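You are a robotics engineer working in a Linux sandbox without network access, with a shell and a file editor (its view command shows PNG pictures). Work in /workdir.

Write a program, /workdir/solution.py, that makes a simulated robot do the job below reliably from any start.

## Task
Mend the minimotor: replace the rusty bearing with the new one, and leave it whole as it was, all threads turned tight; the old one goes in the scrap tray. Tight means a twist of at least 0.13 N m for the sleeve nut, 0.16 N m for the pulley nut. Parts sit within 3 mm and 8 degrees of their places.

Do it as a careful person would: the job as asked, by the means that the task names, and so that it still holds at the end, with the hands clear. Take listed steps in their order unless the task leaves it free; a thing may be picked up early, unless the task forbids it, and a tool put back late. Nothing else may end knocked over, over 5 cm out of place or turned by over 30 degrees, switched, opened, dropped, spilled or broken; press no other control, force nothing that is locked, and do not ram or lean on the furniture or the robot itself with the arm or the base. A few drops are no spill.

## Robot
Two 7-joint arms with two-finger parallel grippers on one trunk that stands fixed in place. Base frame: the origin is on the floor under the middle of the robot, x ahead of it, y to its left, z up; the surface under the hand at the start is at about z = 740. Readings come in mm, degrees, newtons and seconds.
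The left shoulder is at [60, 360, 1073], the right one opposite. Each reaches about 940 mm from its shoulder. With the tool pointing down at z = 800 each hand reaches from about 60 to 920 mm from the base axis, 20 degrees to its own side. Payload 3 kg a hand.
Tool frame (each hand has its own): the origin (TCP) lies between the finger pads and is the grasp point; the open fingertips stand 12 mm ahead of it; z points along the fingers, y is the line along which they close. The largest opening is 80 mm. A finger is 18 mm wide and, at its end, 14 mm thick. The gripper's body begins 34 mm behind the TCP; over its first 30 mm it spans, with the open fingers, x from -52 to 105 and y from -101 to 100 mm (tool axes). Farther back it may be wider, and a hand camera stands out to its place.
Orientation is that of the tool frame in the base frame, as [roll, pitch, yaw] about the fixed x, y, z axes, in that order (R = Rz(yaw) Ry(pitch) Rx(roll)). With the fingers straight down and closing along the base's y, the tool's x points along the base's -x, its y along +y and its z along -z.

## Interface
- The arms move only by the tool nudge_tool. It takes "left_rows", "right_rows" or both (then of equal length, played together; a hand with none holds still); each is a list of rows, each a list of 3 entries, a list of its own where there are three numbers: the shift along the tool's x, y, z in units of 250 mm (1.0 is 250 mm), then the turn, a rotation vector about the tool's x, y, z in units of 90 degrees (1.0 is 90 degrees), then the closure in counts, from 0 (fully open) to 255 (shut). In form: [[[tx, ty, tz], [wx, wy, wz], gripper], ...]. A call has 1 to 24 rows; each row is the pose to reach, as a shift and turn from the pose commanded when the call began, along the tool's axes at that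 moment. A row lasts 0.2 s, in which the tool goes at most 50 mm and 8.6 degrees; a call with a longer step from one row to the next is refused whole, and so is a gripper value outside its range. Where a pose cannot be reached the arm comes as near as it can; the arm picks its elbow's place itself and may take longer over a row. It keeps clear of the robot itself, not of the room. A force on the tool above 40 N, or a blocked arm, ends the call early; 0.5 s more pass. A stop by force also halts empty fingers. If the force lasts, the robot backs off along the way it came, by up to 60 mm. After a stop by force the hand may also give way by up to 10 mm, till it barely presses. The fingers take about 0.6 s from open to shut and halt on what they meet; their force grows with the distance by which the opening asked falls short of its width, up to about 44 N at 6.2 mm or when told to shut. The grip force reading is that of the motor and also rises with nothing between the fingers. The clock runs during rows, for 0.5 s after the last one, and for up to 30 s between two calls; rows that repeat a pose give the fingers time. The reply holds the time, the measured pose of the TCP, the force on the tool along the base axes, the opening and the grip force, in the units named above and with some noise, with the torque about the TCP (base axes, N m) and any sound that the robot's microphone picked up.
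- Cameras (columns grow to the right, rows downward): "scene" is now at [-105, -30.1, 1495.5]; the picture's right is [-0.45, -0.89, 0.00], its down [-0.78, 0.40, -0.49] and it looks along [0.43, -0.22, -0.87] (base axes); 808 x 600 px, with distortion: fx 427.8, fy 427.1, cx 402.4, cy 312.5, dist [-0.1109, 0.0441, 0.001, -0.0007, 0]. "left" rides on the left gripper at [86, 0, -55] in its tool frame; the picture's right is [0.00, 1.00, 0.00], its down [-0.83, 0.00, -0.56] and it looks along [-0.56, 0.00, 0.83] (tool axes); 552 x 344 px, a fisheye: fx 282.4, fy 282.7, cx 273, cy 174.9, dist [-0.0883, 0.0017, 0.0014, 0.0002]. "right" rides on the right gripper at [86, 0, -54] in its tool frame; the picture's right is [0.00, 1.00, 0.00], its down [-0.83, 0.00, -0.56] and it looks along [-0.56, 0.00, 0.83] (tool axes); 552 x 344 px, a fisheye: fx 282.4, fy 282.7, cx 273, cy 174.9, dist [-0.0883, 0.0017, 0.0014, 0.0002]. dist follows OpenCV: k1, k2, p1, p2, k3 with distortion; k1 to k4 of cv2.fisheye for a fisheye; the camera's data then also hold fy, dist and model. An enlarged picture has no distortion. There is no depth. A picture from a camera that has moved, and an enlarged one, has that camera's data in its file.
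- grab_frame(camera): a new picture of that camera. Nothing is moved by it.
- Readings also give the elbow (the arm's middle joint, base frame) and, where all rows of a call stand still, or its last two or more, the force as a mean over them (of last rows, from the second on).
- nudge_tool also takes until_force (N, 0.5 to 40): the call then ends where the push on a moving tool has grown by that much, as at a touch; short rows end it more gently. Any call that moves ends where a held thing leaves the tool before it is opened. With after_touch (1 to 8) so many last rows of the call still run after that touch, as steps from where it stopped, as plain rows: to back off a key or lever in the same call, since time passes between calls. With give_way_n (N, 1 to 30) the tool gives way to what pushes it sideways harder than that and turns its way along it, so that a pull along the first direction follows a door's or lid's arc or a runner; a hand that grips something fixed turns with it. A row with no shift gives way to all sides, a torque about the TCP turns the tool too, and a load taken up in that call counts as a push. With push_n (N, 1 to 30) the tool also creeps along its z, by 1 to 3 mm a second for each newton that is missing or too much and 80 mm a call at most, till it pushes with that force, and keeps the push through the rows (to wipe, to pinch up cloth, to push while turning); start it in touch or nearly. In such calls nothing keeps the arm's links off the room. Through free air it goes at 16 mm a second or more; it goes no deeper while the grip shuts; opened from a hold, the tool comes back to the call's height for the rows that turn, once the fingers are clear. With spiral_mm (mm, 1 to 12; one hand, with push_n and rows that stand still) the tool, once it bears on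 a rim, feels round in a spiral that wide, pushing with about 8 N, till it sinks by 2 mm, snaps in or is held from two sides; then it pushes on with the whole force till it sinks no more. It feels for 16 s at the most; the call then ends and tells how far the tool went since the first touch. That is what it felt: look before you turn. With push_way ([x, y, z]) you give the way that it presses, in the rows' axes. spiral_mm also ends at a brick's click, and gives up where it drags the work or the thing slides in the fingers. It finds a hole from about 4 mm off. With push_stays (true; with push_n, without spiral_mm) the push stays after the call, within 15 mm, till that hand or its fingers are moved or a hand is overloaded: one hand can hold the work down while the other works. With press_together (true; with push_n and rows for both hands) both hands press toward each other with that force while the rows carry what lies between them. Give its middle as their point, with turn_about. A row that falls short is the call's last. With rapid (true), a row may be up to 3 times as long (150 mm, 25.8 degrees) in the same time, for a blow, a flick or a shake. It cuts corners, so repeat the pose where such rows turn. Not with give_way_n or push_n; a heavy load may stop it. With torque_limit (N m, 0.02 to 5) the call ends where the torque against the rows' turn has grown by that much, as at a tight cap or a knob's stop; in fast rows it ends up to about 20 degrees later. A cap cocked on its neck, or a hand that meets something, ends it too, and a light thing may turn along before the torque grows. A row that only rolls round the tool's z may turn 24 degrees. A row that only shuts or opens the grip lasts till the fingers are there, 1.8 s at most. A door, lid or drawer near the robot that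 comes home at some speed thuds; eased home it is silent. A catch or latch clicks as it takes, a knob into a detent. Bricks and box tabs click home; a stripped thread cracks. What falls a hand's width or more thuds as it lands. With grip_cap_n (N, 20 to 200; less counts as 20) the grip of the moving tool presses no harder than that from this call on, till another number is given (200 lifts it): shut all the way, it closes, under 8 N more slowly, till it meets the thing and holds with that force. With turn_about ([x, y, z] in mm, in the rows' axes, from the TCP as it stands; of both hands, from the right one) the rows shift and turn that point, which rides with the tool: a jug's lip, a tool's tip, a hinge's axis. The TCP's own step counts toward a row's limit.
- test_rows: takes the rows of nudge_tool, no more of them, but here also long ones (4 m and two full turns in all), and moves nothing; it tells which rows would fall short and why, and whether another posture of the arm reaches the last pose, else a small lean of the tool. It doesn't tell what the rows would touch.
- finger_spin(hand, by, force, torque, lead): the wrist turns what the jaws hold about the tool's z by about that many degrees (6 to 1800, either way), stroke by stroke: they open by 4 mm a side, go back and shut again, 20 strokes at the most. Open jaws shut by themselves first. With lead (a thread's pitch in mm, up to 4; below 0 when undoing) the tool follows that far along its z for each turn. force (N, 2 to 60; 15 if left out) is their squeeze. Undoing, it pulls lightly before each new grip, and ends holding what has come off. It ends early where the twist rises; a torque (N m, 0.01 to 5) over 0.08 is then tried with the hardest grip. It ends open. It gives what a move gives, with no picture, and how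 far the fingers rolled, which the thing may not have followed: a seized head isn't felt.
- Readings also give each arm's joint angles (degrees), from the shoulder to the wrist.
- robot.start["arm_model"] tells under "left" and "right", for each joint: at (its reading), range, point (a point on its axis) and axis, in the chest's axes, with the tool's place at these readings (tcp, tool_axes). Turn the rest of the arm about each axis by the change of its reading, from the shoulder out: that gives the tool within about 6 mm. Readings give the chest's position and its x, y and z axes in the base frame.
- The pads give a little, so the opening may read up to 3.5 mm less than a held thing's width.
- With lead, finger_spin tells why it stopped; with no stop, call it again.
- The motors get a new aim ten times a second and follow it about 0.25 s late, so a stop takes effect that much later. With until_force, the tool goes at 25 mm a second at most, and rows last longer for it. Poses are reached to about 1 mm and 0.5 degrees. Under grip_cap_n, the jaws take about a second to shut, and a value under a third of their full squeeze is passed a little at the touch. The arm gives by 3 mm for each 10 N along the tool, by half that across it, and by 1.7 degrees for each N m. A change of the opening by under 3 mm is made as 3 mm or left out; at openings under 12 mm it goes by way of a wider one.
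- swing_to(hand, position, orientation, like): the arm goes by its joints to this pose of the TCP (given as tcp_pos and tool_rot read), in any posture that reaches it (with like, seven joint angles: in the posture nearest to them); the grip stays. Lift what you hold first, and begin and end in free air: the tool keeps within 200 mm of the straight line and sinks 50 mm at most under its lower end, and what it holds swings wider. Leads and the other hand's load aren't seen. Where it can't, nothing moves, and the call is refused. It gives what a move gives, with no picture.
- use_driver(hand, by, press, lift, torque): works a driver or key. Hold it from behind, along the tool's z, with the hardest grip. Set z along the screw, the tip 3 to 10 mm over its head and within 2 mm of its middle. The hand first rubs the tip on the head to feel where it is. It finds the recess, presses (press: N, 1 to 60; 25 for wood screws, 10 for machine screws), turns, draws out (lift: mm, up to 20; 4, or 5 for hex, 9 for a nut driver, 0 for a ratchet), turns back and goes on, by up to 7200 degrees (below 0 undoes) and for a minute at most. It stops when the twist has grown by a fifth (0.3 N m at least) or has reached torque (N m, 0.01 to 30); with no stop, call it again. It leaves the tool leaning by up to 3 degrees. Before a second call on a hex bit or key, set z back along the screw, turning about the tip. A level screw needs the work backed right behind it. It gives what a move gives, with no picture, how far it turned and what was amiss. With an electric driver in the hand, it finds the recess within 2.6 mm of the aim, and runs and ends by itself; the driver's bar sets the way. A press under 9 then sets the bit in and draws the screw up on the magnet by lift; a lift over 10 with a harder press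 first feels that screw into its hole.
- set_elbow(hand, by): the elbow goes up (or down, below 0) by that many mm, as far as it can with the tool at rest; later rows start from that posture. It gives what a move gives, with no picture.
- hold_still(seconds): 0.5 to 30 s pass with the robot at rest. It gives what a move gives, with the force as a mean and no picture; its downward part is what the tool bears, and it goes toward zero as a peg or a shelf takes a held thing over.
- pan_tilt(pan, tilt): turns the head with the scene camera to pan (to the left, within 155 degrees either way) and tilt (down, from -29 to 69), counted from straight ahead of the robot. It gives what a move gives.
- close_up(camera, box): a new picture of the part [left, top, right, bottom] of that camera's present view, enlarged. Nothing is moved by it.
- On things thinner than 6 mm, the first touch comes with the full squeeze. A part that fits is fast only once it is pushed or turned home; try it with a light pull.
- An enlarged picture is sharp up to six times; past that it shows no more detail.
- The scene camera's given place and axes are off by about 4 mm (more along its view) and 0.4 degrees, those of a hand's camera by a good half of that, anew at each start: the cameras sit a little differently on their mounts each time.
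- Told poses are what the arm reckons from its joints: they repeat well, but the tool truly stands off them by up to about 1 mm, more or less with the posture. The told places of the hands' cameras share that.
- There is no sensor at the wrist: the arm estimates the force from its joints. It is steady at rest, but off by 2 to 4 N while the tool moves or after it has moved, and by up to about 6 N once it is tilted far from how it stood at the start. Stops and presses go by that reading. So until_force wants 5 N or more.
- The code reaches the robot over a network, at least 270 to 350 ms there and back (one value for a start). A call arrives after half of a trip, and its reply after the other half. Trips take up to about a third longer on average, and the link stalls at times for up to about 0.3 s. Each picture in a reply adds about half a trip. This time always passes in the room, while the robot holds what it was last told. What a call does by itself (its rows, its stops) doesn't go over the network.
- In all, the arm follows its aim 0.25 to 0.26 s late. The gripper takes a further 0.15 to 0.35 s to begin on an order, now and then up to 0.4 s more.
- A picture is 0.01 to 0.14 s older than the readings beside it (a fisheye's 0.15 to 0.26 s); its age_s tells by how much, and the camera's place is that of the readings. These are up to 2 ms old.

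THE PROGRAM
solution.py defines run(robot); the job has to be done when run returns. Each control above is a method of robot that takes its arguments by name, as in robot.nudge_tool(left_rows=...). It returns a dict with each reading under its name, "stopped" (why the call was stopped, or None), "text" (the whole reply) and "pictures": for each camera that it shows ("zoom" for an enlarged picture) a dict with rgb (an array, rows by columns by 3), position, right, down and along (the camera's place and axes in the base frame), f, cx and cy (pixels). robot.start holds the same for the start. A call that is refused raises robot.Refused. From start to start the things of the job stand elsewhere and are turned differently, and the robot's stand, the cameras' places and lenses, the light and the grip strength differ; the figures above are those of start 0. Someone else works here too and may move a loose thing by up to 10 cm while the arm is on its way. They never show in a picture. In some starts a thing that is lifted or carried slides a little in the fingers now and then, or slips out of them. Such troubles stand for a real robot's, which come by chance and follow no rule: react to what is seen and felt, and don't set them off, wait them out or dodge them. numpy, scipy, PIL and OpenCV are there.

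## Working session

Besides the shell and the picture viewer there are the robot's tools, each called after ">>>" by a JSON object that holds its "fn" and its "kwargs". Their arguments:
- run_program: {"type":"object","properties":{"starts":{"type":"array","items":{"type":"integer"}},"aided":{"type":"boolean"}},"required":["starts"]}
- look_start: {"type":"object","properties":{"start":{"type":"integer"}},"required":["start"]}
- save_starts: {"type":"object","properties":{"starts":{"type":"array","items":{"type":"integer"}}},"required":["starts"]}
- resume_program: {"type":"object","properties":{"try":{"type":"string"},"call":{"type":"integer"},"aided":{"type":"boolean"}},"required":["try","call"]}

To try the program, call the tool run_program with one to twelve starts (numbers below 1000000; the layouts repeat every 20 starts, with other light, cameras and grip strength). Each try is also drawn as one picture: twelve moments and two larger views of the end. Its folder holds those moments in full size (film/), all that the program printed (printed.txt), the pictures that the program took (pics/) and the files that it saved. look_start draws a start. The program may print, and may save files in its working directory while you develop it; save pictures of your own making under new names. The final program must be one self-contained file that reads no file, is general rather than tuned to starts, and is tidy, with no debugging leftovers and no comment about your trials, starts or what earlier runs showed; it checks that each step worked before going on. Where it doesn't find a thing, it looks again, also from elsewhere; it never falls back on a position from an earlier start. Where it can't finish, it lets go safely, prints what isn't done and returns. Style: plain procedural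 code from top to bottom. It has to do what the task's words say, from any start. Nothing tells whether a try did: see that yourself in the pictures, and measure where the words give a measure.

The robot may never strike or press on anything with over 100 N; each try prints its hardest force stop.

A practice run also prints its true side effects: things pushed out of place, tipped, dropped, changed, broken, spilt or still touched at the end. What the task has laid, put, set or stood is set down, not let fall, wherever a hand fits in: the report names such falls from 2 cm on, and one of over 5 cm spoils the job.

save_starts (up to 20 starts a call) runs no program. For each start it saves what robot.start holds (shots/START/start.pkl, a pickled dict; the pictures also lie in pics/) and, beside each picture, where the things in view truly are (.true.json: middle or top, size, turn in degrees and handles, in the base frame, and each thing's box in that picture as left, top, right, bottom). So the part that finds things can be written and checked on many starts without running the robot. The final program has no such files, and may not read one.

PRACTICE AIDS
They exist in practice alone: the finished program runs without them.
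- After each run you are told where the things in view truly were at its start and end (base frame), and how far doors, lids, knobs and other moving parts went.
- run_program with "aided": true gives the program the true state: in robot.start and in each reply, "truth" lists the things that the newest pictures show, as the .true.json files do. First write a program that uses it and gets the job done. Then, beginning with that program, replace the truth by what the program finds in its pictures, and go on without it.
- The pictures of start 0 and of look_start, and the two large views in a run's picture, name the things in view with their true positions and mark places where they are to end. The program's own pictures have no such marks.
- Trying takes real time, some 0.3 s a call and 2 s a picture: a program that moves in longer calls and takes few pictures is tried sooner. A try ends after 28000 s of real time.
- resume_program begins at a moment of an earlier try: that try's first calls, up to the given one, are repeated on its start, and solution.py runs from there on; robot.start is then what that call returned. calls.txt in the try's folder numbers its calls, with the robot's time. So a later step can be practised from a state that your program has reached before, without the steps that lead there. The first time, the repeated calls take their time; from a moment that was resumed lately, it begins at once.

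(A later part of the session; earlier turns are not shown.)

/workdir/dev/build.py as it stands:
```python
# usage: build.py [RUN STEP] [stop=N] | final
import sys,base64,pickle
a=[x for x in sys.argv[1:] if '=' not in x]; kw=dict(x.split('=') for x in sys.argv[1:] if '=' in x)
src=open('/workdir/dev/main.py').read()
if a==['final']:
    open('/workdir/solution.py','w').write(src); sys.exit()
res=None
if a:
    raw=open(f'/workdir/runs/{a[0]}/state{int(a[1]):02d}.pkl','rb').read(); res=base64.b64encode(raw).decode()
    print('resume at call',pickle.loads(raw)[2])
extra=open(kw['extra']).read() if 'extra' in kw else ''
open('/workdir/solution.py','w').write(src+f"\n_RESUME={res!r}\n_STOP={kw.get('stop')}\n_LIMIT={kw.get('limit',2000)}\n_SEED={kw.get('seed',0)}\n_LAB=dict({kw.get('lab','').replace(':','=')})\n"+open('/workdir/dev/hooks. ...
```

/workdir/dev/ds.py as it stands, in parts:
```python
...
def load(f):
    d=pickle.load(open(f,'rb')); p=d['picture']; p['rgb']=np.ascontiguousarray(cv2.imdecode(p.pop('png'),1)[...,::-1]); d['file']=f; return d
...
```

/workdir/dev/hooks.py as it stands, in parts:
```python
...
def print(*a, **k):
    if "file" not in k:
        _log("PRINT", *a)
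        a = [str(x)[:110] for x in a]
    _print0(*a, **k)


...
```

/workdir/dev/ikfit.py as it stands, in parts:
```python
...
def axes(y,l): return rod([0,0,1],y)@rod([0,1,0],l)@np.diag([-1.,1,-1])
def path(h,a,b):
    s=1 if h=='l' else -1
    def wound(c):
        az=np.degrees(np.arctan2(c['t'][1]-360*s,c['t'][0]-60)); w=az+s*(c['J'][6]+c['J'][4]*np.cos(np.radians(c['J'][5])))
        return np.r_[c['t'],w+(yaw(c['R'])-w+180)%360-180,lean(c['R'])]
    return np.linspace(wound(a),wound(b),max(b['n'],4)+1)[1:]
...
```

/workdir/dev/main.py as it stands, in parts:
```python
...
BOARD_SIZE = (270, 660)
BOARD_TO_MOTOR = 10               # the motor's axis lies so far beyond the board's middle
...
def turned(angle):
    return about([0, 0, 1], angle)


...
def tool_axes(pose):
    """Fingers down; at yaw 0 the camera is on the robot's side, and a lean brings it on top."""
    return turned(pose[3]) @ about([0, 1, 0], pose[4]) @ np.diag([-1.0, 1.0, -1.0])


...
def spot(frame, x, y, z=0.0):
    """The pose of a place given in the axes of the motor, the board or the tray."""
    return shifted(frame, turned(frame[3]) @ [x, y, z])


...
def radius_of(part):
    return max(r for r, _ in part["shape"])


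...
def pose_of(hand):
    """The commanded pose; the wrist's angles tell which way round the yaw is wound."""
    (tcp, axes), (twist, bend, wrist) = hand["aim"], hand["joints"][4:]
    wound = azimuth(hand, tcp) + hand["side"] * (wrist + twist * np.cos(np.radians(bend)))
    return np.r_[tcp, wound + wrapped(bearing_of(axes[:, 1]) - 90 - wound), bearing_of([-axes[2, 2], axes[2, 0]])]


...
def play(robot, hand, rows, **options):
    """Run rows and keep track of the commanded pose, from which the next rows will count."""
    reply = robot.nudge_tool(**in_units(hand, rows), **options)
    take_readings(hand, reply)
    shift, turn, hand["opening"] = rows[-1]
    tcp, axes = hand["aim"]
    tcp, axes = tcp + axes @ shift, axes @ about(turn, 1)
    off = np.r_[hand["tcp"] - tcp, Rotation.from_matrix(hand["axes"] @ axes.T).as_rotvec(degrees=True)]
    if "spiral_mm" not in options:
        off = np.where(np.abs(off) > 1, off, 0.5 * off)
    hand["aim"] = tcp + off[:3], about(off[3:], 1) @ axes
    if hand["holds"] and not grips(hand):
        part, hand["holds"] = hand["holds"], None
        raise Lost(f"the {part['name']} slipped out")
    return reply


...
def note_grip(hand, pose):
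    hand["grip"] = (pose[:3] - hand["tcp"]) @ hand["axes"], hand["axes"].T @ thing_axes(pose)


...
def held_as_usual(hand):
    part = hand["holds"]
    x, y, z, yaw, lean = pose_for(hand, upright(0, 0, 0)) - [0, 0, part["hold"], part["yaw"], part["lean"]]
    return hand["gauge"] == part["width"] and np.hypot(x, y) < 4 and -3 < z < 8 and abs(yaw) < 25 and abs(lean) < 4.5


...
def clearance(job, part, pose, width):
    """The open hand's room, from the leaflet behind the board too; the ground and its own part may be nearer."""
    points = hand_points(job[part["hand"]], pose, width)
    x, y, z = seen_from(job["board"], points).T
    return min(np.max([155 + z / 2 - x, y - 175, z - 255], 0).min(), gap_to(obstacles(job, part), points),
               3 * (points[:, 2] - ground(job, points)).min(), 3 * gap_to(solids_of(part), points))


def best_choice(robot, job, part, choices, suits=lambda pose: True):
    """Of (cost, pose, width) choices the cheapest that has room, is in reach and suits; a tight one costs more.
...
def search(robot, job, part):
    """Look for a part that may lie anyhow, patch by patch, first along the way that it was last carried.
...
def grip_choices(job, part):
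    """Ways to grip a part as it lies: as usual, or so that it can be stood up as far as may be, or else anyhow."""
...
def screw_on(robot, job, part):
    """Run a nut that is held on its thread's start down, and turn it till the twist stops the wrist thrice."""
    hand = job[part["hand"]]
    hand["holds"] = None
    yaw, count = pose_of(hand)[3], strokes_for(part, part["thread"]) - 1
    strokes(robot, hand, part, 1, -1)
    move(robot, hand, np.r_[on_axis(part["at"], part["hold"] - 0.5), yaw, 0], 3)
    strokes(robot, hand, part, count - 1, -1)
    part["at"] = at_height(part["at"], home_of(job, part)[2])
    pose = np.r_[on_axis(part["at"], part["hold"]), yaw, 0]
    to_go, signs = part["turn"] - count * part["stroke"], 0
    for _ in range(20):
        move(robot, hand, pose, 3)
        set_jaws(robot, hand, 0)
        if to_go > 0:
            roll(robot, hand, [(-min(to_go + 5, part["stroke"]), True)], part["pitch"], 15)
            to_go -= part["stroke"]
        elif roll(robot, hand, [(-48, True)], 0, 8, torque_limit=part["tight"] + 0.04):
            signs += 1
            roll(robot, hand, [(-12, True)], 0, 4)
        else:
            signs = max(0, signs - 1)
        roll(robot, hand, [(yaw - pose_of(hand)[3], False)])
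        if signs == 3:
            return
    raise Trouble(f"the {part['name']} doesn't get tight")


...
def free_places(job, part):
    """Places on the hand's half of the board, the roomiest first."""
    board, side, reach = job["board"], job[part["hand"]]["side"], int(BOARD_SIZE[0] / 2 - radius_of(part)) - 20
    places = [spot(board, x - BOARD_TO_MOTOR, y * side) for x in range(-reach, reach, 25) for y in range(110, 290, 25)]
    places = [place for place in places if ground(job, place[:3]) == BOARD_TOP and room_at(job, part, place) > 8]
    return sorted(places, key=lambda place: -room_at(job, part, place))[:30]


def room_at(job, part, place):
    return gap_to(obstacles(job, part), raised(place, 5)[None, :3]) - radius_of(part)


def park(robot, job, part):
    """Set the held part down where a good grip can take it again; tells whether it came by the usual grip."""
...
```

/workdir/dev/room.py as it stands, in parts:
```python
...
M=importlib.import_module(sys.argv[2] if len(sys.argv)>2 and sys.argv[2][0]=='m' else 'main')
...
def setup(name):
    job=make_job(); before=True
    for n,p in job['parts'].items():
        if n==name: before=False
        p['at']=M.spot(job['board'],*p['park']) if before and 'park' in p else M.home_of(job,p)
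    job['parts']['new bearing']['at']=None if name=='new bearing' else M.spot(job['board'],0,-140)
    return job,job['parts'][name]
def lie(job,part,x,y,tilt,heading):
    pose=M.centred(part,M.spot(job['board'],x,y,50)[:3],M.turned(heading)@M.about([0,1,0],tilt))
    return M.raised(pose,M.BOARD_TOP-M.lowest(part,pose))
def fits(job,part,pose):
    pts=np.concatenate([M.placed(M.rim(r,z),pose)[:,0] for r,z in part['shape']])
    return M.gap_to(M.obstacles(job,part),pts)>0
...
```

```bash
cd /workdir && python3 - <<'E'
import re,glob,json,numpy as np
# torque-limit strokes: angle moved before the stop
for f in sorted(glob.glob('runs/03[47]_start*/log.txt')):
    prev=None;out=[]
    for l in open(f):
        if '> screw_on' in l: out.append('| '+l.split('screw_on ')[1][0]+':')
        m=re.search(r'\. l \d+r (.*?) ?\[([-\d., ]+)\] \[([-\d., ]+)\] F',l)
        if not m: continue
        yaw=float(m[3].split(',')[2])
        if 'torque_limit' in m[1]: out.append(f"{(prev-yaw)%360:.0f}" if 'STOP' in l else '-')
        prev=yaw
    print(f[5:16],' '.join(out))
print()
for s in range(20):
    for f in sorted(glob.glob(f'shots/{s}/**/*.true.json',recursive=True))[:3]:
        T=json.load(open(f)); T=T if isinstance(T,list) else T.get('things',T)
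        L=[x for x in T if 'leaflet' in x['name']]; S=[x for x in T if 'pulley nut' in x['name']]
        if L and S:
            print(s,np.subtract(L[0]['centre'],S[0]['centre'])[:2],L[0]['centre'][2],L[0]['size'],L[0]['yaw']); break
E
```

```text
034_start37 | r: 11 0 1 | l: 7 5 12 | p: - - 32 - - 1 1 1
034_start38 | r: 1 1 0 | l: 2 8 3 | p: 3 9 7
034_start39 | r: 6 10 11 | l: 10 1 1 | p: 2 1 3
034_start40 
034_start41 | r: 9 12 11 | l: 8 11 9 | p: 0 0 0
034_start42 | r: 6 6 4 | l: 5 4 4 | p: 1 0 0
034_start43 | r: 11 0 1 | l: 1 1 1 | p: 1 2 2
034_start44 | r: 7 9 9 | l: 9 2 13 | p: 3 2 2
034_start49 | r: 16 8 8 | l: 13 2 2 | p: 2 2 2
034_start51 | r: 4 9 14 | l: 6 6 6 | p: 1 1 1
034_start53 | r: 14 1 2 | l: 2 3 2 | p: 0 1 2
034_start54 | r: 14 1 6 | l: 14 1 1 | p: 0 0 1
037_start55 | r: 2 8 2 | l: 6 12 7 | p: 1 3 1
037_start56 | r: 2 5 1 | l: 10 10 11 | p: 16 1 1
037_start57 | r: 12 12 4 | l: 8 8 7 | p: 26 8 2
037_start58 | r: 2 0 2 | l: 16 1 1 | p: 2 1 0
037_start59 | r: 10 16 5 | l: 4 9 7 | p: - 23 - - - 5 6 6
037_start60 | r: 3 4 11 | l: 7 3 6 | p: 3 2 1
037_start61 | r: 8 10 2 | l: 2 13 14 | p: 17 1 2
037_start62 | r: 6 9 6 | l: 14 11 2 | p: 1 1 1
037_start64 | r: 10 16 13 | l: 8 3 4 | p: 1 2 2
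037_start69 | r: 10 13 2 | l: 8 17 1 | p: 1 1 1
037_start70 
037_start73 | r: 10 9 8 | l: 8 6 7 | p: 1 1 1

0 [ 287. -196.] 873.0 [420.0, 193.0, 265.0] -96.0
1 [ 294. -169.] 873.0 [420.0, 193.0, 265.0] -85.0
2 [ 260. -203.] 873.0 [420.0, 193.0, 265.0] -91.0
3 [294. -98.] 873.0 [420.0, 193.0, 265.0] -82.0
7 [ 288. -117.] 873.0 [420.0, 193.0, 265.0] -97.0
8 [ 298. -172.] 873.0 [420.0, 193.0, 265.0] -89.0
10 [308. -97.] 873.0 [420.0, 193.0, 265.0] -101.0
11 [267. -97.] 873.0 [420.0, 193.0, 265.0] -90.0
12 [303. -75.] 873.0 [420.0, 193.0, 265.0] -84.0
13 [ 296. -187.] 873.0 [420.0, 193.0, 265.0] -97.0
14 [ 280. -179.] 873.0 [420.0, 193.0, 265.0] -90.0
15 [ 275. -190.] 873.0 [420.0, 193.0, 265.0] -85.0
16 [ 262. -119.] 873.0 [420.0, 193.0, 265.0] -87.0
19 [ 248. -159.] 873.0 [420.0, 193.0, 265.0] -91.0
```

```bash
cd /workdir && python3 - <<'E'
p='dev/main.py'; s=open(p).read()
def rep(a,b):
    global s
    assert s.count(a)==1,(s.count(a),a)
    s=s.replace(a,b)
rep('''    tcp, axes = hand["aim"]
    return [((pose[:3] - tcp) @ axes, Rotation.from_matrix(axes.T @ tool_axes(pose)).as_rotvec(degrees=True),
             hand["opening"]) for pose in poses]
''','''    """The rows that lead through these poses; their turn goes on past half a circle without a jump."""
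    (tcp, axes), rows = hand["aim"], []
    for pose in poses:
        turn = Rotation.from_matrix(axes.T @ tool_axes(pose)).as_rotvec(degrees=True)
        if rows and np.linalg.norm(turn - rows[-1][1]) > 180:
            turn *= 1 - 360 / np.linalg.norm(turn)
        rows.append(((pose[:3] - tcp) @ axes, turn, hand["opening"]))
    return rows
''')
rep("y - 175, z - 255]","y - 160, z - 255]")
rep('''    board, side, reach = job["board"], job[part["hand"]]["side"], int(BOARD_SIZE[0] / 2 - radius_of(part)) - 20
    places = [spot(board, x - BOARD_TO_MOTOR, y * side) for x in range(-reach, reach, 25) for y in range(110, 290, 25)]
''','''    side = job[part["hand"]]["side"]
    places = [spot(job["board"], x, y * side) for x in range(-115, 86, 25) for y in range(100, 301, 25)]
''')
rep('''            signs += 1
''','''            signs += yaw - pose_of(hand)[3] < 20
''')
rep('''"""Run a nut that is held on its thread's start down, and turn it till the twist stops the wrist thrice."""''',
    '''"""Run a nut down from its thread's start, and turn it till the twist has thrice stopped the wrist at once."""''')
open(p,'w').write(s)
E
awk 'length>120' dev/main.py; python3 dev/build.py 037_start70 11 stop=12 limit=1100
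```

```text
resume at call 291
```

>>> {"fn": "resume_program", "kwargs": {"try": "037_start70", "call": 291}}

```text
start 70: the program ran to its end; ended at 709 s after 36 calls; force stops 0; side effects: none; picture: runs/038_start70/film.png
truly, at the start (base frame, mm): end shield middle [455.0, 195.0, 871.0], turned -90.0 degrees; drive pulley middle [455.0, 195.0, 911.0], turned -90.0 degrees; new bearing middle [473.0, 41.0, 763.0], turned 45.0 degrees; sleeve nut middle [455.0, 240.0, 885.0], turned -90.0 degrees; sleeve nut middle [455.0, 150.0, 885.0], turned -90.0 degrees; pulley nut middle [455.0, 195.0, 931.0], turned -90.0 degrees; rebuild scrap top [450.0, -60.0, 761.0], turned -90.0 degrees; minimotor body middle [467.0, 195.0, 846.0], turned -90.0 degrees; bearing kit board middle [445.0, 195.0, 763.0], turned -90.0 degrees
truly, at the end (base frame, mm): end shield middle [455.0, 196.0, 871.0], turned -90.0 degrees; shaft collar middle [480.0, 437.0, 763.0], turned -90.0 degrees; drive pulley middle [419.0, 475.0, 769.0], turned -90.0 degrees; new bearing middle [455.0, 196.0, 871.0], turned -15.0 degrees; sleeve nut middle [424.0, 400.0, 773.0], turned 45.0 degrees; sleeve nut middle [419.0, 341.0, 773.0], turned 43.0 degrees; pulley nut middle [554.0, 445.0, 764.0], turned 136.0 degrees; rusty bearing middle [452.0, -60.0, 767.0], turned 60.0 degrees; rebuild scrap top [450.0, -60.0, 761.0], turned -90.0 degrees; minimotor body middle [467.0, 196.0, 846.0], turned -90.0 degrees; bearing kit board middle [445.0, 195.0, 763.0], turned -90.0 degrees; scrap tray middle [450.0, -60.0, 768.0], turned -90.0 degrees; minimotor leaflet middle [763.0, 98.0, 873.0], turned -101.0 degrees; shop towel middle [696.0, -332.0, 756.0], its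 own corners [[722.0, -354.0, 741.0], [756.0, -265.0, 772.0], [716.0, -225.0, 741.0], [597.0, -439.0, 741.0]], 27% lying open
calls 327 clock 708.2
```

```bash
cd /workdir && grep -E "\. (test|l )" runs/038_start70/log.txt | sed 's/F \[.*j7//' | cut -c1-200 | sed -n 8,22p; python3 dev/story.py 038_start70 0 999; grep -c . runs/038_start70/log.txt
```

```text
 300  648.3         . l 1r  [529.9, 381.2, 986.9] [-179.8, -33.9, -120.0]  35.8 J [-7, 6, -5, 124, 26, 76, 36] E [172, 381, 1379]  
 302  648.3         . test every row is in reach
 303  659.5         . l 20r  [549.8, 379.3, 987.3] [-179.9, -9.8, 83.2]  -87.5 J [-1, -4, 1, 137, -13, 47, -88] E [122, 359, 1394]  
 304  661.2         . l 4r  [552.6, 378.7, 986.9] [-180.0, -6.1, 60.1]  -115.4 J [0, -4, -1, 138, -8, 44, -115] E [119, 361, 1394]  
 306  661.2         . test every row is in reach
 307  667.3       . l 1r  [552.6, 378.7, 986.8] [-179.9, -6.1, 60.2]  -115.3 J [0, -4, -1, 138, -8, 44, -115] E [120, 361, 1394]  
 308  672.2       . l 20r  [526.0, 330.2, 987.0] [-179.8, -34.9, -144.5]  24.7 J [-3, 10, -1, 118, 18, 83, 25] E [193, 368, 1371]  
 309  674.3       . l 6r  [518.4, 319.4, 986.9] [179.8, -42.3, -105.6]  44.2 J [-5, 2, -4, 131, 40, 72, 44] E [153, 374, 1386]  
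 310  676.3       . l 6r  [519.1, 318.8, 823.1] [-179.9, -41.9, -105.7]  29.5 J [-5, 22, -2, 131, 49, 57, 30] E [255, 379, 1335]  
 312  678.3     . l 2r  [519.2, 318.7, 813.6] [-179.9, -41.8, -105.7]  28.7 J [-5, 24, -1, 131, 49, 56, 29] E [261, 379, 1330]  
 313  681.1     . l 10r {'until_force': 8} [518.6, 318.5, 788.3] [-179.9, -41.8, -105.7]  26.4 J [-5, 27, -1, 130, 51, 54, 26] E [277, 380, 1316]  
 314  682.7     . l 1r  [518.7, 318.6, 788.5] [-179.9, -41.9, -105.7]  26.4 J [-5, 27, -1, 130, 51, 54, 26] E [277, 381, 1316]  
 315  684.6     . l 5r {'until_force': 30} [518.2, 317.9, 794.5] [179.8, -42.0, -105.5]  27.2 J [-5, 26, -1, 130, 50, 55, 27] E [273, 380, 1319]  
 316  686.0     . l 3r {'until_force': 15} [518.5, 318.4, 802.6] [179.8, -42.0, -105.5]  27.9 J [-5, 25, -1, 130, 50, 55, 28] E [268, 380, 1324]  
 317  688.9     . l 10r  [518.5, 318.7, 976.3] [179.8, -42.0, -105.5]  43.4 J [-5, 3, -3, 132, 40, 71, 43] E [158, 373, 1384]  
69Traceback (most recent call last):
  File "/workdir/dev/story.py", line 17, in <module>
    m=re.search(r'\[(.*?)\],([\d.]+)',s); out.append(f'{n} grip {rel(m[1])} w{float(m[2]):.0f}' if m else f'{n} NOROOM')
                                                                 ~~~^^^^^^
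  File "/workdir/dev/story.py", line 11, in rel
    v=[float(x) for x in t.split()]; return ','.join(f'{x-(B[i] if i<3 else 0):.0f}' for i,x in enumerate(v))
                                            ~~~~~~~~^^^^^^^^^^^^^^^^^^^^^^^^^^^^^^^^^^^^^^^^^^^^^^^^^^^^^^^^^
  File "/workdir/dev/story.py", line 11, in <genexpr>
    v=[float(x) for x in t.split()]; return ','.join(f'{x-(B[i] if i<3 else 0):.0f}' for i,x in enumerate(v))
                                                           ~^^^
TypeError: 'NoneType' object is not subscriptable
```

```bash
cd /workdir && cat > /tmp/moved.py <<'E'
import sys; sys.path.insert(0,'/workdir/dev')
from room import *
rs=np.random.RandomState(int(sys.argv[1]))
for name in sys.argv[2:]:
    job,part=setup(name); out=[]; n=0; hand=job[part['hand']]
    while n<30:
        d=rs.uniform(20,100)*M.turned(rs.uniform(0,360))[:2,0]; x,y=np.add(part.get('park',(0,-140)),d)
        pose=lie(job,part,x,y,0,0)
        r=min(M.radius_of(part),25)
        if not(-145+r<x<125-r and abs(y)<330-r) or not fits(job,part,pose) or M.room_at(job,part,pose)<4: continue
        n+=1; part['at']=pose
        p,w=M.best_choice(rb,job,part,M.grip_choices(job,part))
        if p is None: out.append(f'X({x:.0f},{y:.0f})'); continue
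        hand.update(tcp=p[:3],axes=M.tool_axes(p),holds=part,gauge=w); M.note_grip(hand,pose)
        if M.held_as_usual(hand): out.append('.')
        else:
            part['at']=None
            M.set_down=lambda *a: True
            try: M.park(rb,job,part); out.append('p')
            except M.Trouble: out.append(f'NOPLACE({x:.0f},{y:.0f} {p[3:]})')
        hand['holds']=None
    print(name,' '.join(out),flush=True)
E
time (timeout 500 python3 /tmp/moved.py 1 "end shield" "collar" "pulley nut" > /tmp/a.txt 2>&1 & timeout 500 python3 /tmp/moved.py 2 "right sleeve nut" "left sleeve nut" pulley "new bearing" > /tmp/b.txt 2>&1; wait; cat /tmp/a.txt /tmp/b.txt)
```

```text
end shield . . p . . p p . . . p p . p . . p . . . p p . . p . . p . p
collar . . . . . . . . . . . . . . . . . . . . . . . . . . . . . .
pulley nut . . . . . . . . . . . . . . . . . . . . . . . . . . . . . .
right sleeve nut . . . . . . . . . . . . . . . . . p . . p . . . . . . . . .
left sleeve nut . . . . . . . . . . . . . . . . . . . . . . . . . . . . . .
pulley . . . . . . . . . . . . . . . . . . . . . . . . . . . . . .
new bearing p p . . p . . . . p . . . p p . . . . p p . . . . . . . p .
real	0m12.611s
user	0m20.806s
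sys	0m0.084s
```

```bash
cd /workdir && cp dev/main.py dev/main_v3f.py && python3 dev/build.py extra=dev/x_drop.py lab=nut:0.7,pulley:0.7,collar:0.6,sleeve:0.9,bearing:1,shield:0.5,pocket:0.0,flip:0.15 seed=7 limit=2700
```

```text
(no output)
```

>>> {"fn": "run_program", "kwargs": {"starts": [204,209,210,213,203,206,207,205,211,212,215,218], "aided": true}}

```text
start 204: the program ran to its end; ended at 2020 s after 1014 calls; force stops 0; side effects: none; picture: runs/039_start204/film.png
truly, at the start (base frame, mm): end shield middle [455.0, 195.0, 871.0], turned -90.0 degrees; drive pulley middle [455.0, 195.0, 911.0], turned -90.0 degrees; new bearing middle [498.0, 68.0, 763.0], turned -71.0 degrees; sleeve nut middle [455.0, 240.0, 885.0], turned -90.0 degrees; sleeve nut middle [455.0, 150.0, 885.0], turned -90.0 degrees; pulley nut middle [455.0, 195.0, 931.0], turned -90.0 degrees; rebuild scrap top [450.0, -60.0, 761.0], turned -90.0 degrees; minimotor leaflet middle [762.0, 31.0, 873.0], turned -84.0 degrees; scrap tray middle [450.0, -60.0, 768.0], turned -90.0 degrees; minimotor body middle [467.0, 195.0, 846.0], turned -90.0 degrees
truly, at the end (base frame, mm): end shield middle [455.0, 194.0, 871.0], turned -90.0 degrees; shaft collar middle [455.0, 194.0, 893.0], turned 84.0 degrees; drive pulley middle [455.0, 194.0, 911.0], turned -90.0 degrees; new bearing middle [455.0, 194.0, 871.0], turned -71.0 degrees; sleeve nut middle [455.0, 239.0, 885.0], turned 168.0 degrees; sleeve nut middle [455.0, 149.0, 885.0], turned 6.0 degrees; pulley nut middle [455.0, 194.0, 931.0], turned -90.0 degrees; rusty bearing middle [451.0, -60.0, 767.0], turned 149.0 degrees; rebuild scrap top [450.0, -60.0, 761.0], turned -90.0 degrees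; crumpled work shirt middle [679.0, 682.0, 786.0], its own corners (two of the hem, then the upper outer ends) [[636.0, 583.0, 742.0], [655.0, 615.0, 741.0], [719.0, 585.0, 771.0], [705.0, 586.0, 744.0]], the middle of its top edge [700.0, 740.0, 819.0], 13% lying open; shop towel middle [696.0, -333.0, 756.0], its own corners [[722.0, -354.0, 741.0], [756.0, -266.0, 772.0], [716.0, -225.0, 741.0], [597.0, -439.0, 741.0]], 27% lying open; scrap tray middle [450.0, -60.0, 768.0], turned -90.0 degrees
calls 1014 clock 2019.3

start 209: the program ran to its end; ended at 2356 s after 1310 calls; force stops 0; side effects: rebuild top on the floor; rebuild pulley was dropped, not set down; rebuild top was dropped, not set down; rebuild shield was dropped, not set down; picture: runs/039_start209/film.png
truly, at the start (base frame, mm): end shield middle [505.0, 195.0, 871.0], turned -90.0 degrees; drive pulley middle [505.0, 195.0, 911.0], turned -90.0 degrees; new bearing middle [411.0, 71.0, 763.0], turned 95.0 degrees; sleeve nut middle [505.0, 240.0, 885.0], turned -90.0 degrees; sleeve nut middle [505.0, 150.0, 885.0], turned -90.0 degrees; pulley nut middle [505.0, 195.0, 931.0], turned -90.0 degrees; rebuild scrap top [500.0, -60.0, 761.0], turned -90.0 degrees; minimotor leaflet middle [785.0, 30.0, 873.0], turned -84.0 degrees; scrap tray middle [500.0, -60.0, 768.0], turned -90.0 degrees; minimotor body middle [517.0, 195.0, 846.0], turned -90.0 degrees
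truly, at the end (base frame, mm): end shield middle [505.0, 197.0, 871.0], turned -90.0 degrees; shaft collar middle [505.0, 196.0, 893.0], turned -89.0 degrees; drive pulley middle [505.0, 197.0, 911.0], turned -90.0 degrees; new bearing middle [505.0, 196.0, 871.0], turned 89.0 degrees; sleeve nut middle [505.0, 241.0, 885.0], turned 127.0 degrees; sleeve nut middle [505.0, 151.0, 885.0], turned -118.0 degrees; pulley nut middle [343.0, 1342.0, 14.0], turned 106.0 degrees; rusty bearing middle [501.0, -58.0, 767.0], turned 148.0 degrees; rebuild scrap top [500.0, -59.0, 761.0], turned -90.0 degrees; crumpled work shirt middle [728.0, 682.0, 786.0], its own corners (two of the hem, then the upper outer ends) [[686.0, 584.0, 742.0], [704.0, 615.0, 741.0], [768.0, 585.0, 771.0], [754.0, 586.0, 744.0]], the middle of its top edge [750.0, 740.0, 819.0], 13% lying open; shop towel middle [746.0, -332.0, 756.0], its own corners [[772.0, -354.0, 741.0], [806.0, -265.0, 772.0], [766.0, -225.0, 741.0], [647.0, -439.0, 741.0]], 27% lying open; scrap tray middle [500.0, -59.0, 768.0], turned -90.0 degrees
FAIL pulley nut the pulley nut isn't to be found
Stopped: the pulley nut isn't to be found. Not done: put back the pulley nut.
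calls 1310 clock 2355.4

start 210: the program ran to its end; ended at 2266 s after 1122 calls; force stops 1, the hardest at 40 N; side effects: rebuild top was dropped, not set down; rebuild worn was dropped, not set down; rebuild bearing was dropped, not set down; picture: runs/039_start210/film.png
truly, at the start (base frame, mm): end shield middle [455.0, 195.0, 871.0], turned -90.0 degrees; drive pulley middle [455.0, 195.0, 911.0], turned -90.0 degrees; new bearing middle [473.0, 41.0, 763.0], turned 45.0 degrees; sleeve nut middle [455.0, 240.0, 885.0], turned -90.0 degrees; sleeve nut middle [455.0, 150.0, 885.0], turned -90.0 degrees; pulley nut middle [455.0, 195.0, 931.0], turned -90.0 degrees; rebuild scrap top [450.0, -60.0, 761.0], turned -90.0 degrees; minimotor body middle [467.0, 195.0, 846.0], turned -90.0 degrees; scrap tray middle [450.0, -60.0, 768.0], turned -90.0 degrees; minimotor leaflet middle [763.0, 97.0, 873.0], turned -101.0 degrees; bearing kit board middle [445.0, 195.0, 763.0], turned -90.0 degrees
truly, at the end (base frame, mm): end shield middle [455.0, 194.0, 871.0], turned -90.0 degrees; shaft collar middle [455.0, 194.0, 893.0], turned -71.0 degrees; drive pulley middle [455.0, 194.0, 911.0], turned -90.0 degrees; new bearing middle [455.0, 194.0, 871.0], turned 179.0 degrees; sleeve nut middle [455.0, 239.0, 885.0], turned -41.0 degrees; sleeve nut middle [455.0, 149.0, 885.0], turned 5.0 degrees; pulley nut middle [455.0, 194.0, 931.0], turned 150.0 degrees; rusty bearing middle [445.0, -61.0, 767.0], turned 122.0 degrees; rebuild scrap top [450.0, -60.0, 761.0], turned -90.0 degrees; crumpled work shirt middle [679.0, 682.0, 786.0], its own corners (two of the hem, then the upper outer ends) [[636.0, 583.0, 742.0], [655.0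, 615.0, 741.0], [719.0, 585.0, 771.0], [705.0, 586.0, 744.0]], the middle of its top edge [700.0, 740.0, 819.0], 13% lying open; shop towel middle [696.0, -333.0, 756.0], its own corners [[722.0, -354.0, 741.0], [756.0, -266.0, 772.0], [716.0, -225.0, 741.0], [597.0, -439.0, 741.0]], 27% lying open; scrap tray middle [450.0, -60.0, 768.0], turned -90.0 degrees
calls 1122 clock 2265.4

start 213: the program ran to its end; ended at 1307 s after 689 calls; force stops 0; side effects: rebuild worn was dropped, not set down; rebuild bearing was dropped, not set down; rebuild shield was dropped, not set down; rebuild top was dropped, not set down; picture: runs/039_start213/film.png
truly, at the start (base frame, mm): end shield middle [455.0, 195.0, 871.0], turned -90.0 degrees; drive pulley middle [455.0, 195.0, 911.0], turned -90.0 degrees; new bearing middle [528.0, 94.0, 763.0], turned -155.0 degrees; sleeve nut middle [455.0, 240.0, 885.0], turned -90.0 degrees; sleeve nut middle [455.0, 150.0, 885.0], turned -90.0 degrees; pulley nut middle [455.0, 195.0, 931.0], turned -90.0 degrees; rebuild scrap top [450.0, -60.0, 761.0], turned -90.0 degrees; scrap tray middle [450.0, -60.0, 768.0], turned -90.0 degrees; minimotor leaflet middle [751.0, 9.0, 873.0], turned -97.0 degrees; minimotor body middle [467.0, 195.0, 846.0], turned -90.0 degrees
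truly, at the end (base frame, mm): end shield middle [605.0, 321.0, 764.0], turned 68.0 degrees; shaft collar middle [480.0, 437.0, 763.0], turned -90.0 degrees; drive pulley middle [420.0, 476.0, 769.0], turned -90.0 degrees; new bearing middle [455.0, 196.0, 871.0], turned 158.0 degrees; sleeve nut middle [425.0, 401.0, 773.0], turned 34.0 degrees; sleeve nut middle [405.0, 355.0, 766.0], turned 30.0 degrees; pulley nut middle [555.0, 446.0, 764.0], turned 136.0 degrees; rusty bearing middle [445.0, -58.0, 767.0], turned -135.0 degrees; rebuild scrap top [450.0, -60.0, 761.0], turned -90.0 degrees; crumpled work shirt middle [678.0, 682.0, 786.0], its own corners (two of the hem, then the upper outer ends) [[636.0, 584.0, 742.0], [654.0, 615.0, 741.0], [718.0, 585.0, 771.0], [704.0, 586.0, 744.0]], the middle of its top edge [700.0, 740.0, 819.0], 13% lying open; shop towel middle [696.0, -332.0, 756.0], its own corners [[722.0, -354.0, 741.0], [756.0, -265.0, 772.0], [716.0, -225.0, 741.0], [597.0, -439.0, 741.0]], 27% lying open; scrap tray middle [450.0, -60.0, 768.0], turned -90.0 degrees
FAIL end shield there is no room for the hand at the end shield
Stopped: there is no room for the hand at the end shield. Not done: put back the end shiel
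calls 689 clock 1306.8

start 203: the program ran to its end; ended at 2000 s after 1119 calls; force stops 0; side effects: rebuild worn was dropped, not set down; picture: runs/039_start203/film.png
truly, at the start (base frame, mm): end shield middle [455.0, 95.0, 871.0], turned -90.0 degrees; drive pulley middle [455.0, 95.0, 911.0], turned -90.0 degrees; new bearing middle [331.0, -99.0, 763.0], turned 125.0 degrees; sleeve nut middle [455.0, 140.0, 885.0], turned -90.0 degrees; sleeve nut middle [455.0, 50.0, 885.0], turned -90.0 degrees; pulley nut middle [455.0, 95.0, 931.0], turned -90.0 degrees; rebuild scrap top [448.0, -103.0, 761.0], turned -1.0 degrees; minimotor leaflet middle [749.0, -2.0, 873.0], turned -82.0 degrees; scrap tray middle [448.0, -103.0, 768.0], turned -1.0 degrees; minimotor body middle [467.0, 95.0, 846.0], turned -90.0 degrees
truly, at the end (base frame, mm): end shield middle [455.0, 94.0, 871.0], turned -90.0 degrees; shaft collar middle [456.0, 95.0, 893.0], turned -122.0 degrees; drive pulley middle [455.0, 95.0, 911.0], turned -90.0 degrees; new bearing middle [456.0, 95.0, 871.0], turned 134.0 degrees; sleeve nut middle [456.0, 140.0, 885.0], turned -17.0 degrees; sleeve nut middle [456.0, 50.0, 885.0], turned 0.0 degrees; pulley nut middle [610.0, 179.0, 754.0], turned -33.0 degrees; rusty bearing middle [451.0, -107.0, 767.0], turned -154.0 degrees; rebuild scrap top [449.0, -103.0, 761.0], turned -1.0 degrees; crumpled work shirt middle [678.0, 582.0, 786.0], its own corners (two of the hem, then the upper outer ends) [[636.0, 484.0, 742.0], [654.0, 515.0, 741.0], [718.0, 485.0, 771.0], [704.0, 486.0, 744.0]], the middle of its top edge [700.0, 640.0, 819.0], 13% lying open; shop towel middle [696.0, -432.0, 756.0], its own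 corners [[722.0, -454.0, 741.0], [756.0, -365.0, 772.0], [716.0, -325.0, 741.0], [597.0, -539.0, 741.0]], 27% lying open
FAIL pulley nut there is no room for the hand at the pulley nut
FAIL pulley nut there is no room for the hand at the pulley nut
Stopped: there is no room for the hand at the pulley nut. Not done: put back the pulley nu
calls 1119 clock 2000.2

start 206: the program ran to its end; ended at 2686 s after 1456 calls; force stops 0; side effects: rebuild bearing was dropped, not set down; rebuild pulley was dropped, not set down; rebuild top was dropped, not set down; picture: runs/039_start206/film.png
truly, at the start (base frame, mm): end shield middle [555.0, 145.0, 871.0], turned -90.0 degrees; drive pulley middle [555.0, 145.0, 911.0], turned -90.0 degrees; new bearing middle [564.0, 16.0, 763.0], turned -102.0 degrees; sleeve nut middle [555.0, 190.0, 885.0], turned -90.0 degrees; sleeve nut middle [555.0, 100.0, 885.0], turned -90.0 degrees; pulley nut middle [555.0, 145.0, 931.0], turned -90.0 degrees; rebuild scrap top [444.0, -21.0, 761.0], turned -33.0 degrees; minimotor body middle [567.0, 145.0, 846.0], turned -90.0 degrees; scrap tray middle [444.0, -21.0, 768.0], turned -33.0 degrees
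truly, at the end (base frame, mm): end shield middle [555.0, 146.0, 871.0], turned -90.0 degrees; shaft collar middle [555.0, 146.0, 893.0], turned -90.0 degrees; drive pulley middle [555.0, 146.0, 911.0], turned -90.0 degrees; new bearing middle [555.0, 146.0, 871.0], turned -94.0 degrees; sleeve nut middle [555.0, 191.0, 885.0], turned 48.0 degrees; sleeve nut middle [555.0, 101.0, 885.0], turned 123.0 degrees; pulley nut middle [555.0, 146.0, 931.0], turned -102.0 degrees; rusty bearing middle [517.0, 97.0, 807.0], turned -38.0 degrees; rebuild scrap top [444.0, -21.0, 761.0], turned -33.0 degrees; crumpled work shirt middle [779.0, 632.0, 786.0], its own corners (two of the hem, then the upper outer ends) [[736.0, 533.0, 742.0], [755.0, 565.0, 741.0], [819.0, 535.0, 771.0], [805.0, 536.0, 744.0]], the middle of its top edge [800.0, 690.0, 819.0], 13% lying open; shop towel middle [796.0, -383.0, 756.0], its own corners [[822.0, -404.0, 741.0], [856.0, -316.0, 772.0], [816.0, -275.0, 741.0], [697.0, -489.0, 741.0]], 27% lying open
FAIL rusty bearing the hand doesn't get at the rusty bearing
calls 1456 clock 2686.2

start 207: the program ran to its end; ended at 2189 s after 1183 calls; force stops 0; side effects: rebuild pulley was dropped, not set down; rebuild bearing was dropped, not set down; rebuild worn was dropped, not set down; picture: runs/039_start207/film.png
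truly, at the start (base frame, mm): end shield middle [455.0, 145.0, 871.0], turned -90.0 degrees; drive pulley middle [455.0, 145.0, 911.0], turned -90.0 degrees; new bearing middle [430.0, -5.0, 763.0], turned 45.0 degrees; sleeve nut middle [455.0, 190.0, 885.0], turned -90.0 degrees; sleeve nut middle [455.0, 100.0, 885.0], turned -90.0 degrees; pulley nut middle [455.0, 145.0, 931.0], turned -90.0 degrees; rebuild scrap top [450.0, -110.0, 761.0], turned -90.0 degrees; minimotor leaflet middle [743.0, 28.0, 873.0], turned -97.0 degrees; minimotor body middle [467.0, 145.0, 846.0], turned -90.0 degrees; shop towel middle [696.0, -382.0, 756.0], its own corners [[722.0, -404.0, 741.0], [756.0, -315.0, 772.0], [716.0, -275.0, 741.0], [597.0, -489.0, 741.0]], 27% lying open; scrap tray middle [450.0, -110.0, 768.0], turned -90.0 degrees
truly, at the end (base frame, mm): end shield middle [455.0, 144.0, 871.0], turned -89.0 degrees; shaft collar middle [455.0, 144.0, 893.0], turned -90.0 degrees; drive pulley middle [455.0, 144.0, 911.0], turned -90.0 degrees; new bearing middle [455.0, 144.0, 871.0], turned 15.0 degrees; sleeve nut middle [454.0, 189.0, 885.0], turned -143.0 degrees; sleeve nut middle [456.0, 99.0, 885.0], turned -4.0 degrees; pulley nut middle [455.0, 144.0, 931.0], turned 135.0 degrees; rusty bearing middle [449.0, -109.0, 767.0], turned -129.0 degrees; rebuild scrap top [450.0, -110.0, 761.0], turned -90.0 degrees; crumpled work shirt middle [678.0, 632.0, 786.0], its own corners (two of the hem, then the upper outer ends) [[636.0, 534.0, 742.0], [654.0, 565.0, 741.0], [718.0, 535.0, 771.0], [704.0, 536.0, 744.0]], the middle of its top edge [700.0, 690.0, 819.0], 13% lying open; shop towel middle [696.0, -382.0, 756.0], its own corners [[722.0,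 -404.0, 741.0], [756.0, -315.0, 772.0], [716.0, -275.0, 741.0], [597.0, -489.0, 741.0]], 27% lying open; scrap tray middle [450.0, -110.0, 768.0], turned -90.0 degrees
calls 1183 clock 2188.8

start 205: the program ran to its end; ended at 1917 s after 954 calls; force stops 0; side effects: rebuild worn was dropped, not set down; rebuild bearing was dropped, not set down; rebuild pulley was dropped, not set down; rebuild top was dropped, not set down; picture: runs/039_start205/film.png
truly, at the start (base frame, mm): end shield middle [555.0, 95.0, 871.0], turned -90.0 degrees; drive pulley middle [555.0, 95.0, 911.0], turned -90.0 degrees; new bearing middle [444.0, -114.0, 763.0], turned -145.0 degrees; sleeve nut middle [555.0, 140.0, 885.0], turned -90.0 degrees; sleeve nut middle [555.0, 50.0, 885.0], turned -90.0 degrees; pulley nut middle [555.0, 95.0, 931.0], turned -90.0 degrees; rebuild scrap top [563.0, -103.0, 761.0], turned -179.0 degrees; minimotor body middle [567.0, 95.0, 846.0], turned -90.0 degrees; bearing kit board middle [545.0, 95.0, 763.0], turned -90.0 degrees; scrap tray middle [563.0, -103.0, 768.0], turned -179.0 degrees
truly, at the end (base frame, mm): end shield middle [554.0, 95.0, 871.0], turned -90.0 degrees; shaft collar middle [554.0, 95.0, 893.0], turned -90.0 degrees; drive pulley middle [554.0, 95.0, 911.0], turned -90.0 degrees; new bearing middle [554.0, 95.0, 871.0], turned 37.0 degrees; sleeve nut middle [554.0, 140.0, 885.0], turned 135.0 degrees; sleeve nut middle [554.0, 50.0, 885.0], turned -56.0 degrees; pulley nut middle [554.0, 95.0, 931.0], turned 135.0 degrees; rusty bearing middle [570.0, -103.0, 767.0], turned -30.0 degrees; rebuild scrap top [563.0, -103.0, 761.0], turned -179.0 degrees; crumpled work shirt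 middle [779.0, 582.0, 786.0], its own corners (two of the hem, then the upper outer ends) [[736.0, 483.0, 742.0], [755.0, 515.0, 741.0], [819.0, 485.0, 771.0], [805.0, 486.0, 744.0]], the middle of its top edge [800.0, 640.0, 819.0], 13% lying open; shop towel middle [796.0, -433.0, 756.0], its own corners [[822.0, -454.0, 741.0], [856.0, -366.0, 772.0], [816.0, -325.0, 741.0], [697.0, -539.0, 741.0]], 27% lying open
calls 954 clock 1917.1

start 211: the program ran to its end; ended at 2006 s after 1106 calls; force stops 0; side effects: none; picture: runs/039_start211/film.png
truly, at the start (base frame, mm): end shield middle [455.0, 95.0, 871.0], turned -90.0 degrees; drive pulley middle [455.0, 95.0, 911.0], turned -90.0 degrees; new bearing middle [490.0, -10.0, 763.0], turned -172.0 degrees; sleeve nut middle [455.0, 140.0, 885.0], turned -90.0 degrees; sleeve nut middle [455.0, 50.0, 885.0], turned -90.0 degrees; pulley nut middle [455.0, 95.0, 931.0], turned -90.0 degrees; rebuild scrap top [404.0, -118.0, 761.0], turned 121.0 degrees
truly, at the end (base frame, mm): end shield middle [455.0, 94.0, 871.0], turned -90.0 degrees; shaft collar middle [455.0, 94.0, 893.0], turned -89.0 degrees; drive pulley middle [455.0, 94.0, 911.0], turned -90.0 degrees; sleeve nut middle [455.0, 139.0, 885.0], turned 18.0 degrees; sleeve nut middle [455.0, 49.0, 885.0], turned -3.0 degrees; pulley nut middle [455.0, 94.0, 931.0], turned 133.0 degrees; rusty bearing middle [403.0, -119.0, 767.0], turned -95.0 degrees; rebuild scrap top [404.0, -118.0, 761.0], turned 121.0 degrees; crumpled work shirt middle [678.0, 582.0, 786.0], its own corners (two of the hem, then the upper outer ends) [[636.0, 484.0, 742.0], [654.0, 515.0, 741.0], [718.0, 485.0, 771.0], [704.0, 486.0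, 744.0]], the middle of its top edge [700.0, 640.0, 819.0], 13% lying open; shop towel middle [696.0, -432.0, 756.0], its own corners [[722.0, -454.0, 741.0], [756.0, -365.0, 772.0], [716.0, -325.0, 741.0], [597.0, -539.0, 741.0]], 27% lying open
calls 1106 clock 2005.6

start 212: the program ran to its end; ended at 2220 s after 1145 calls; force stops 0; side effects: none; picture: runs/039_start212/film.png
truly, at the start (base frame, mm): end shield middle [455.0, 45.0, 871.0], turned -90.0 degrees; drive pulley middle [455.0, 45.0, 911.0], turned -90.0 degrees; new bearing middle [501.0, -59.0, 763.0], turned -12.0 degrees; sleeve nut middle [455.0, 90.0, 885.0], turned -90.0 degrees; sleeve nut middle [455.0, 0.0, 885.0], turned -90.0 degrees; pulley nut middle [455.0, 45.0, 931.0], turned -90.0 degrees; rebuild scrap top [450.0, -210.0, 761.0], turned -90.0 degrees; scrap tray middle [450.0, -210.0, 768.0], turned -90.0 degrees; minimotor body middle [467.0, 45.0, 846.0], turned -90.0 degrees; minimotor leaflet middle [758.0, -30.0, 873.0], turned -84.0 degrees; crumpled work shirt middle [679.0, 532.0, 786.0], its own corners (two of the hem, then the upper outer ends) [[636.0, 433.0, 742.0], [655.0, 465.0, 741.0], [719.0, 435.0, 771.0], [705.0, 436.0, 744.0]], the middle of its top edge [700.0, 590.0, 819.0], 13% lying open
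truly, at the end (base frame, mm): end shield middle [455.0, 44.0, 871.0], turned -89.0 degrees; shaft collar middle [455.0, 44.0, 893.0], turned -78.0 degrees; drive pulley middle [455.0, 43.0, 911.0], turned -88.0 degrees; new bearing middle [455.0, 44.0, 871.0], turned -9.0 degrees; sleeve nut middle [454.0, 89.0, 885.0], turned 5.0 degrees; sleeve nut middle [456.0, -1.0, 885.0], turned 64.0 degrees; pulley nut middle [455.0, 44.0, 931.0], turned 76.0 degrees; rusty bearing middle [450.0, -210.0, 767.0], turned -130.0 degrees; rebuild scrap top [450.0, -210.0, 761.0], turned -90.0 degrees; crumpled work shirt middle [679.0, 532.0, 786.0], its own corners (two of the hem, then the upper outer ends) [[636.0, 433.0, 742.0], [655.0, 465.0, 741.0], [719.0, 435.0, 771.0], [705.0, 436.0, 744.0]], the middle of its top edge [700.0, 590.0, 819.0], 13% lying open; shop towel middle [696.0, -483.0, 756.0], its own corners [[722.0, -504.0, 741.0], [756.0, -416.0, 772.0], [716.0, -375.0, 741.0], [597.0, -589.0, 741.0]], 27% lying open; scrap tray middle [450.0, -210.0, 768.0], turned -90.0 degrees
calls 1145 clock 2219.9

start 215: the program ran to its end; ended at 1556 s after 800 calls; force stops 0; side effects: none; picture: runs/039_start215/film.png
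truly, at the start (base frame, mm): end shield middle [455.0, 45.0, 871.0], turned -90.0 degrees; drive pulley middle [455.0, 45.0, 911.0], turned -90.0 degrees; new bearing middle [441.0, -111.0, 763.0], turned 141.0 degrees; sleeve nut middle [455.0, 90.0, 885.0], turned -90.0 degrees; sleeve nut middle [455.0, 0.0, 885.0], turned -90.0 degrees; pulley nut middle [455.0, 45.0, 931.0], turned -90.0 degrees; rebuild scrap top [450.0, -210.0, 761.0], turned -90.0 degrees; minimotor leaflet middle [730.0, -145.0, 873.0], turned -85.0 degrees; crumpled work shirt middle [679.0, 532.0, 786.0], its own corners (two of the hem, then the upper outer ends) [[636.0, 433.0, 742.0], [655.0, 465.0, 741.0], [719.0, 435.0, 771.0], [705.0, 436.0, 744.0]], the middle of its top edge [700.0, 590.0, 819.0], 13% lying open; minimotor body middle [467.0, 45.0, 846.0], turned -90.0 degrees
truly, at the end (base frame, mm): end shield middle [455.0, 46.0, 871.0], turned -90.0 degrees; shaft collar middle [455.0, 46.0, 893.0], turned 42.0 degrees; drive pulley middle [455.0, 47.0, 911.0], turned -90.0 degrees; new bearing middle [455.0, 46.0, 871.0], turned 156.0 degrees; sleeve nut middle [455.0, 91.0, 885.0], turned -8.0 degrees; sleeve nut middle [455.0, 1.0, 885.0], turned 4.0 degrees; pulley nut middle [455.0, 46.0, 931.0], turned 133.0 degrees; rusty bearing middle [449.0, -211.0, 767.0], turned -121.0 degrees; rebuild scrap top [450.0, -209.0, 761.0], turned -90.0 degrees; crumpled work shirt middle [679.0, 532.0, 786.0], its own corners (two of the hem, then the upper outer ends) [[636.0, 433.0, 742.0], [655.0, 465.0, 741.0], [719.0, 435.0, 771.0], [705.0, 436.0, 744.0]], the middle of its top edge [700.0, 590.0, 819.0], 13% lying open; shop towel middle [696.0, -483.0, 756.0], its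 own corners [[722.0, -504.0, 741.0], [756.0, -416.0, 772.0], [716.0, -375.0, 741.0], [597.0, -589.0, 741.0]], 27% lying open; scrap tray middle [450.0, -209.0, 768.0], turned -90.0 degrees; minimotor leaflet middle [730.0, -145.0, 873.0], turned -85.0 degrees
calls 800 clock 1556.2

start 218: the program ran to its end; ended at 2702 s after 1452 calls; force stops 0; side effects: rebuild bearing is still touched; picture: runs/039_start218/film.png
truly, at the start (base frame, mm): end shield middle [505.0, -5.0, 871.0], turned -90.0 degrees; drive pulley middle [505.0, -5.0, 911.0], turned -90.0 degrees; new bearing middle [504.0, -167.0, 763.0], turned -168.0 degrees; sleeve nut middle [505.0, 40.0, 885.0], turned -90.0 degrees; sleeve nut middle [505.0, -50.0, 885.0], turned -90.0 degrees; pulley nut middle [505.0, -5.0, 931.0], turned -90.0 degrees; rebuild scrap top [500.0, -260.0, 761.0], turned -90.0 degrees; minimotor body middle [517.0, -5.0, 846.0], turned -90.0 degrees
truly, at the end (base frame, mm): end shield middle [560.0, 143.0, 773.0], turned -90.0 degrees; shaft collar middle [531.0, 237.0, 763.0], turned -90.0 degrees; drive pulley middle [470.0, 275.0, 769.0], turned -89.0 degrees; new bearing middle [505.0, -5.0, 884.0], turned -161.0 degrees; sleeve nut middle [475.0, 201.0, 773.0], turned 37.0 degrees; sleeve nut middle [537.0, 179.0, 780.0], turned 41.0 degrees; pulley nut middle [606.0, 245.0, 764.0], turned 151.0 degrees; rusty bearing middle [505.0, -5.0, 872.0], turned -102.0 degrees; rebuild scrap top [500.0, -260.0, 761.0], turned -90.0 degrees; minimotor body middle [517.0, -5.0, 846.0], turned -90.0 degrees; bearing kit board middle [495.0, -5.0, 763.0], turned -90.0 degrees; scrap tray middle [500.0, -260.0, 768.0], turned -90.0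 degrees; minimotor leaflet middle [777.0, -140.0, 873.0], turned -83.0 degrees; crumpled work shirt middle [729.0, 482.0, 786.0], its own corners (two of the hem, then the upper outer ends) [[686.0, 384.0, 742.0], [704.0, 415.0, 741.0], [768.0, 385.0, 771.0], [754.0, 386.0, 744.0]], the middle of its top edge [750.0, 540.0, 819.0], 13% lying open
FAIL right sleeve nut there is no room for the hand at the right sleeve nut
FAIL rusty bearing the rusty bearing isn't to be found
DEV LIMIT
calls 1453 clock 2701.5
```

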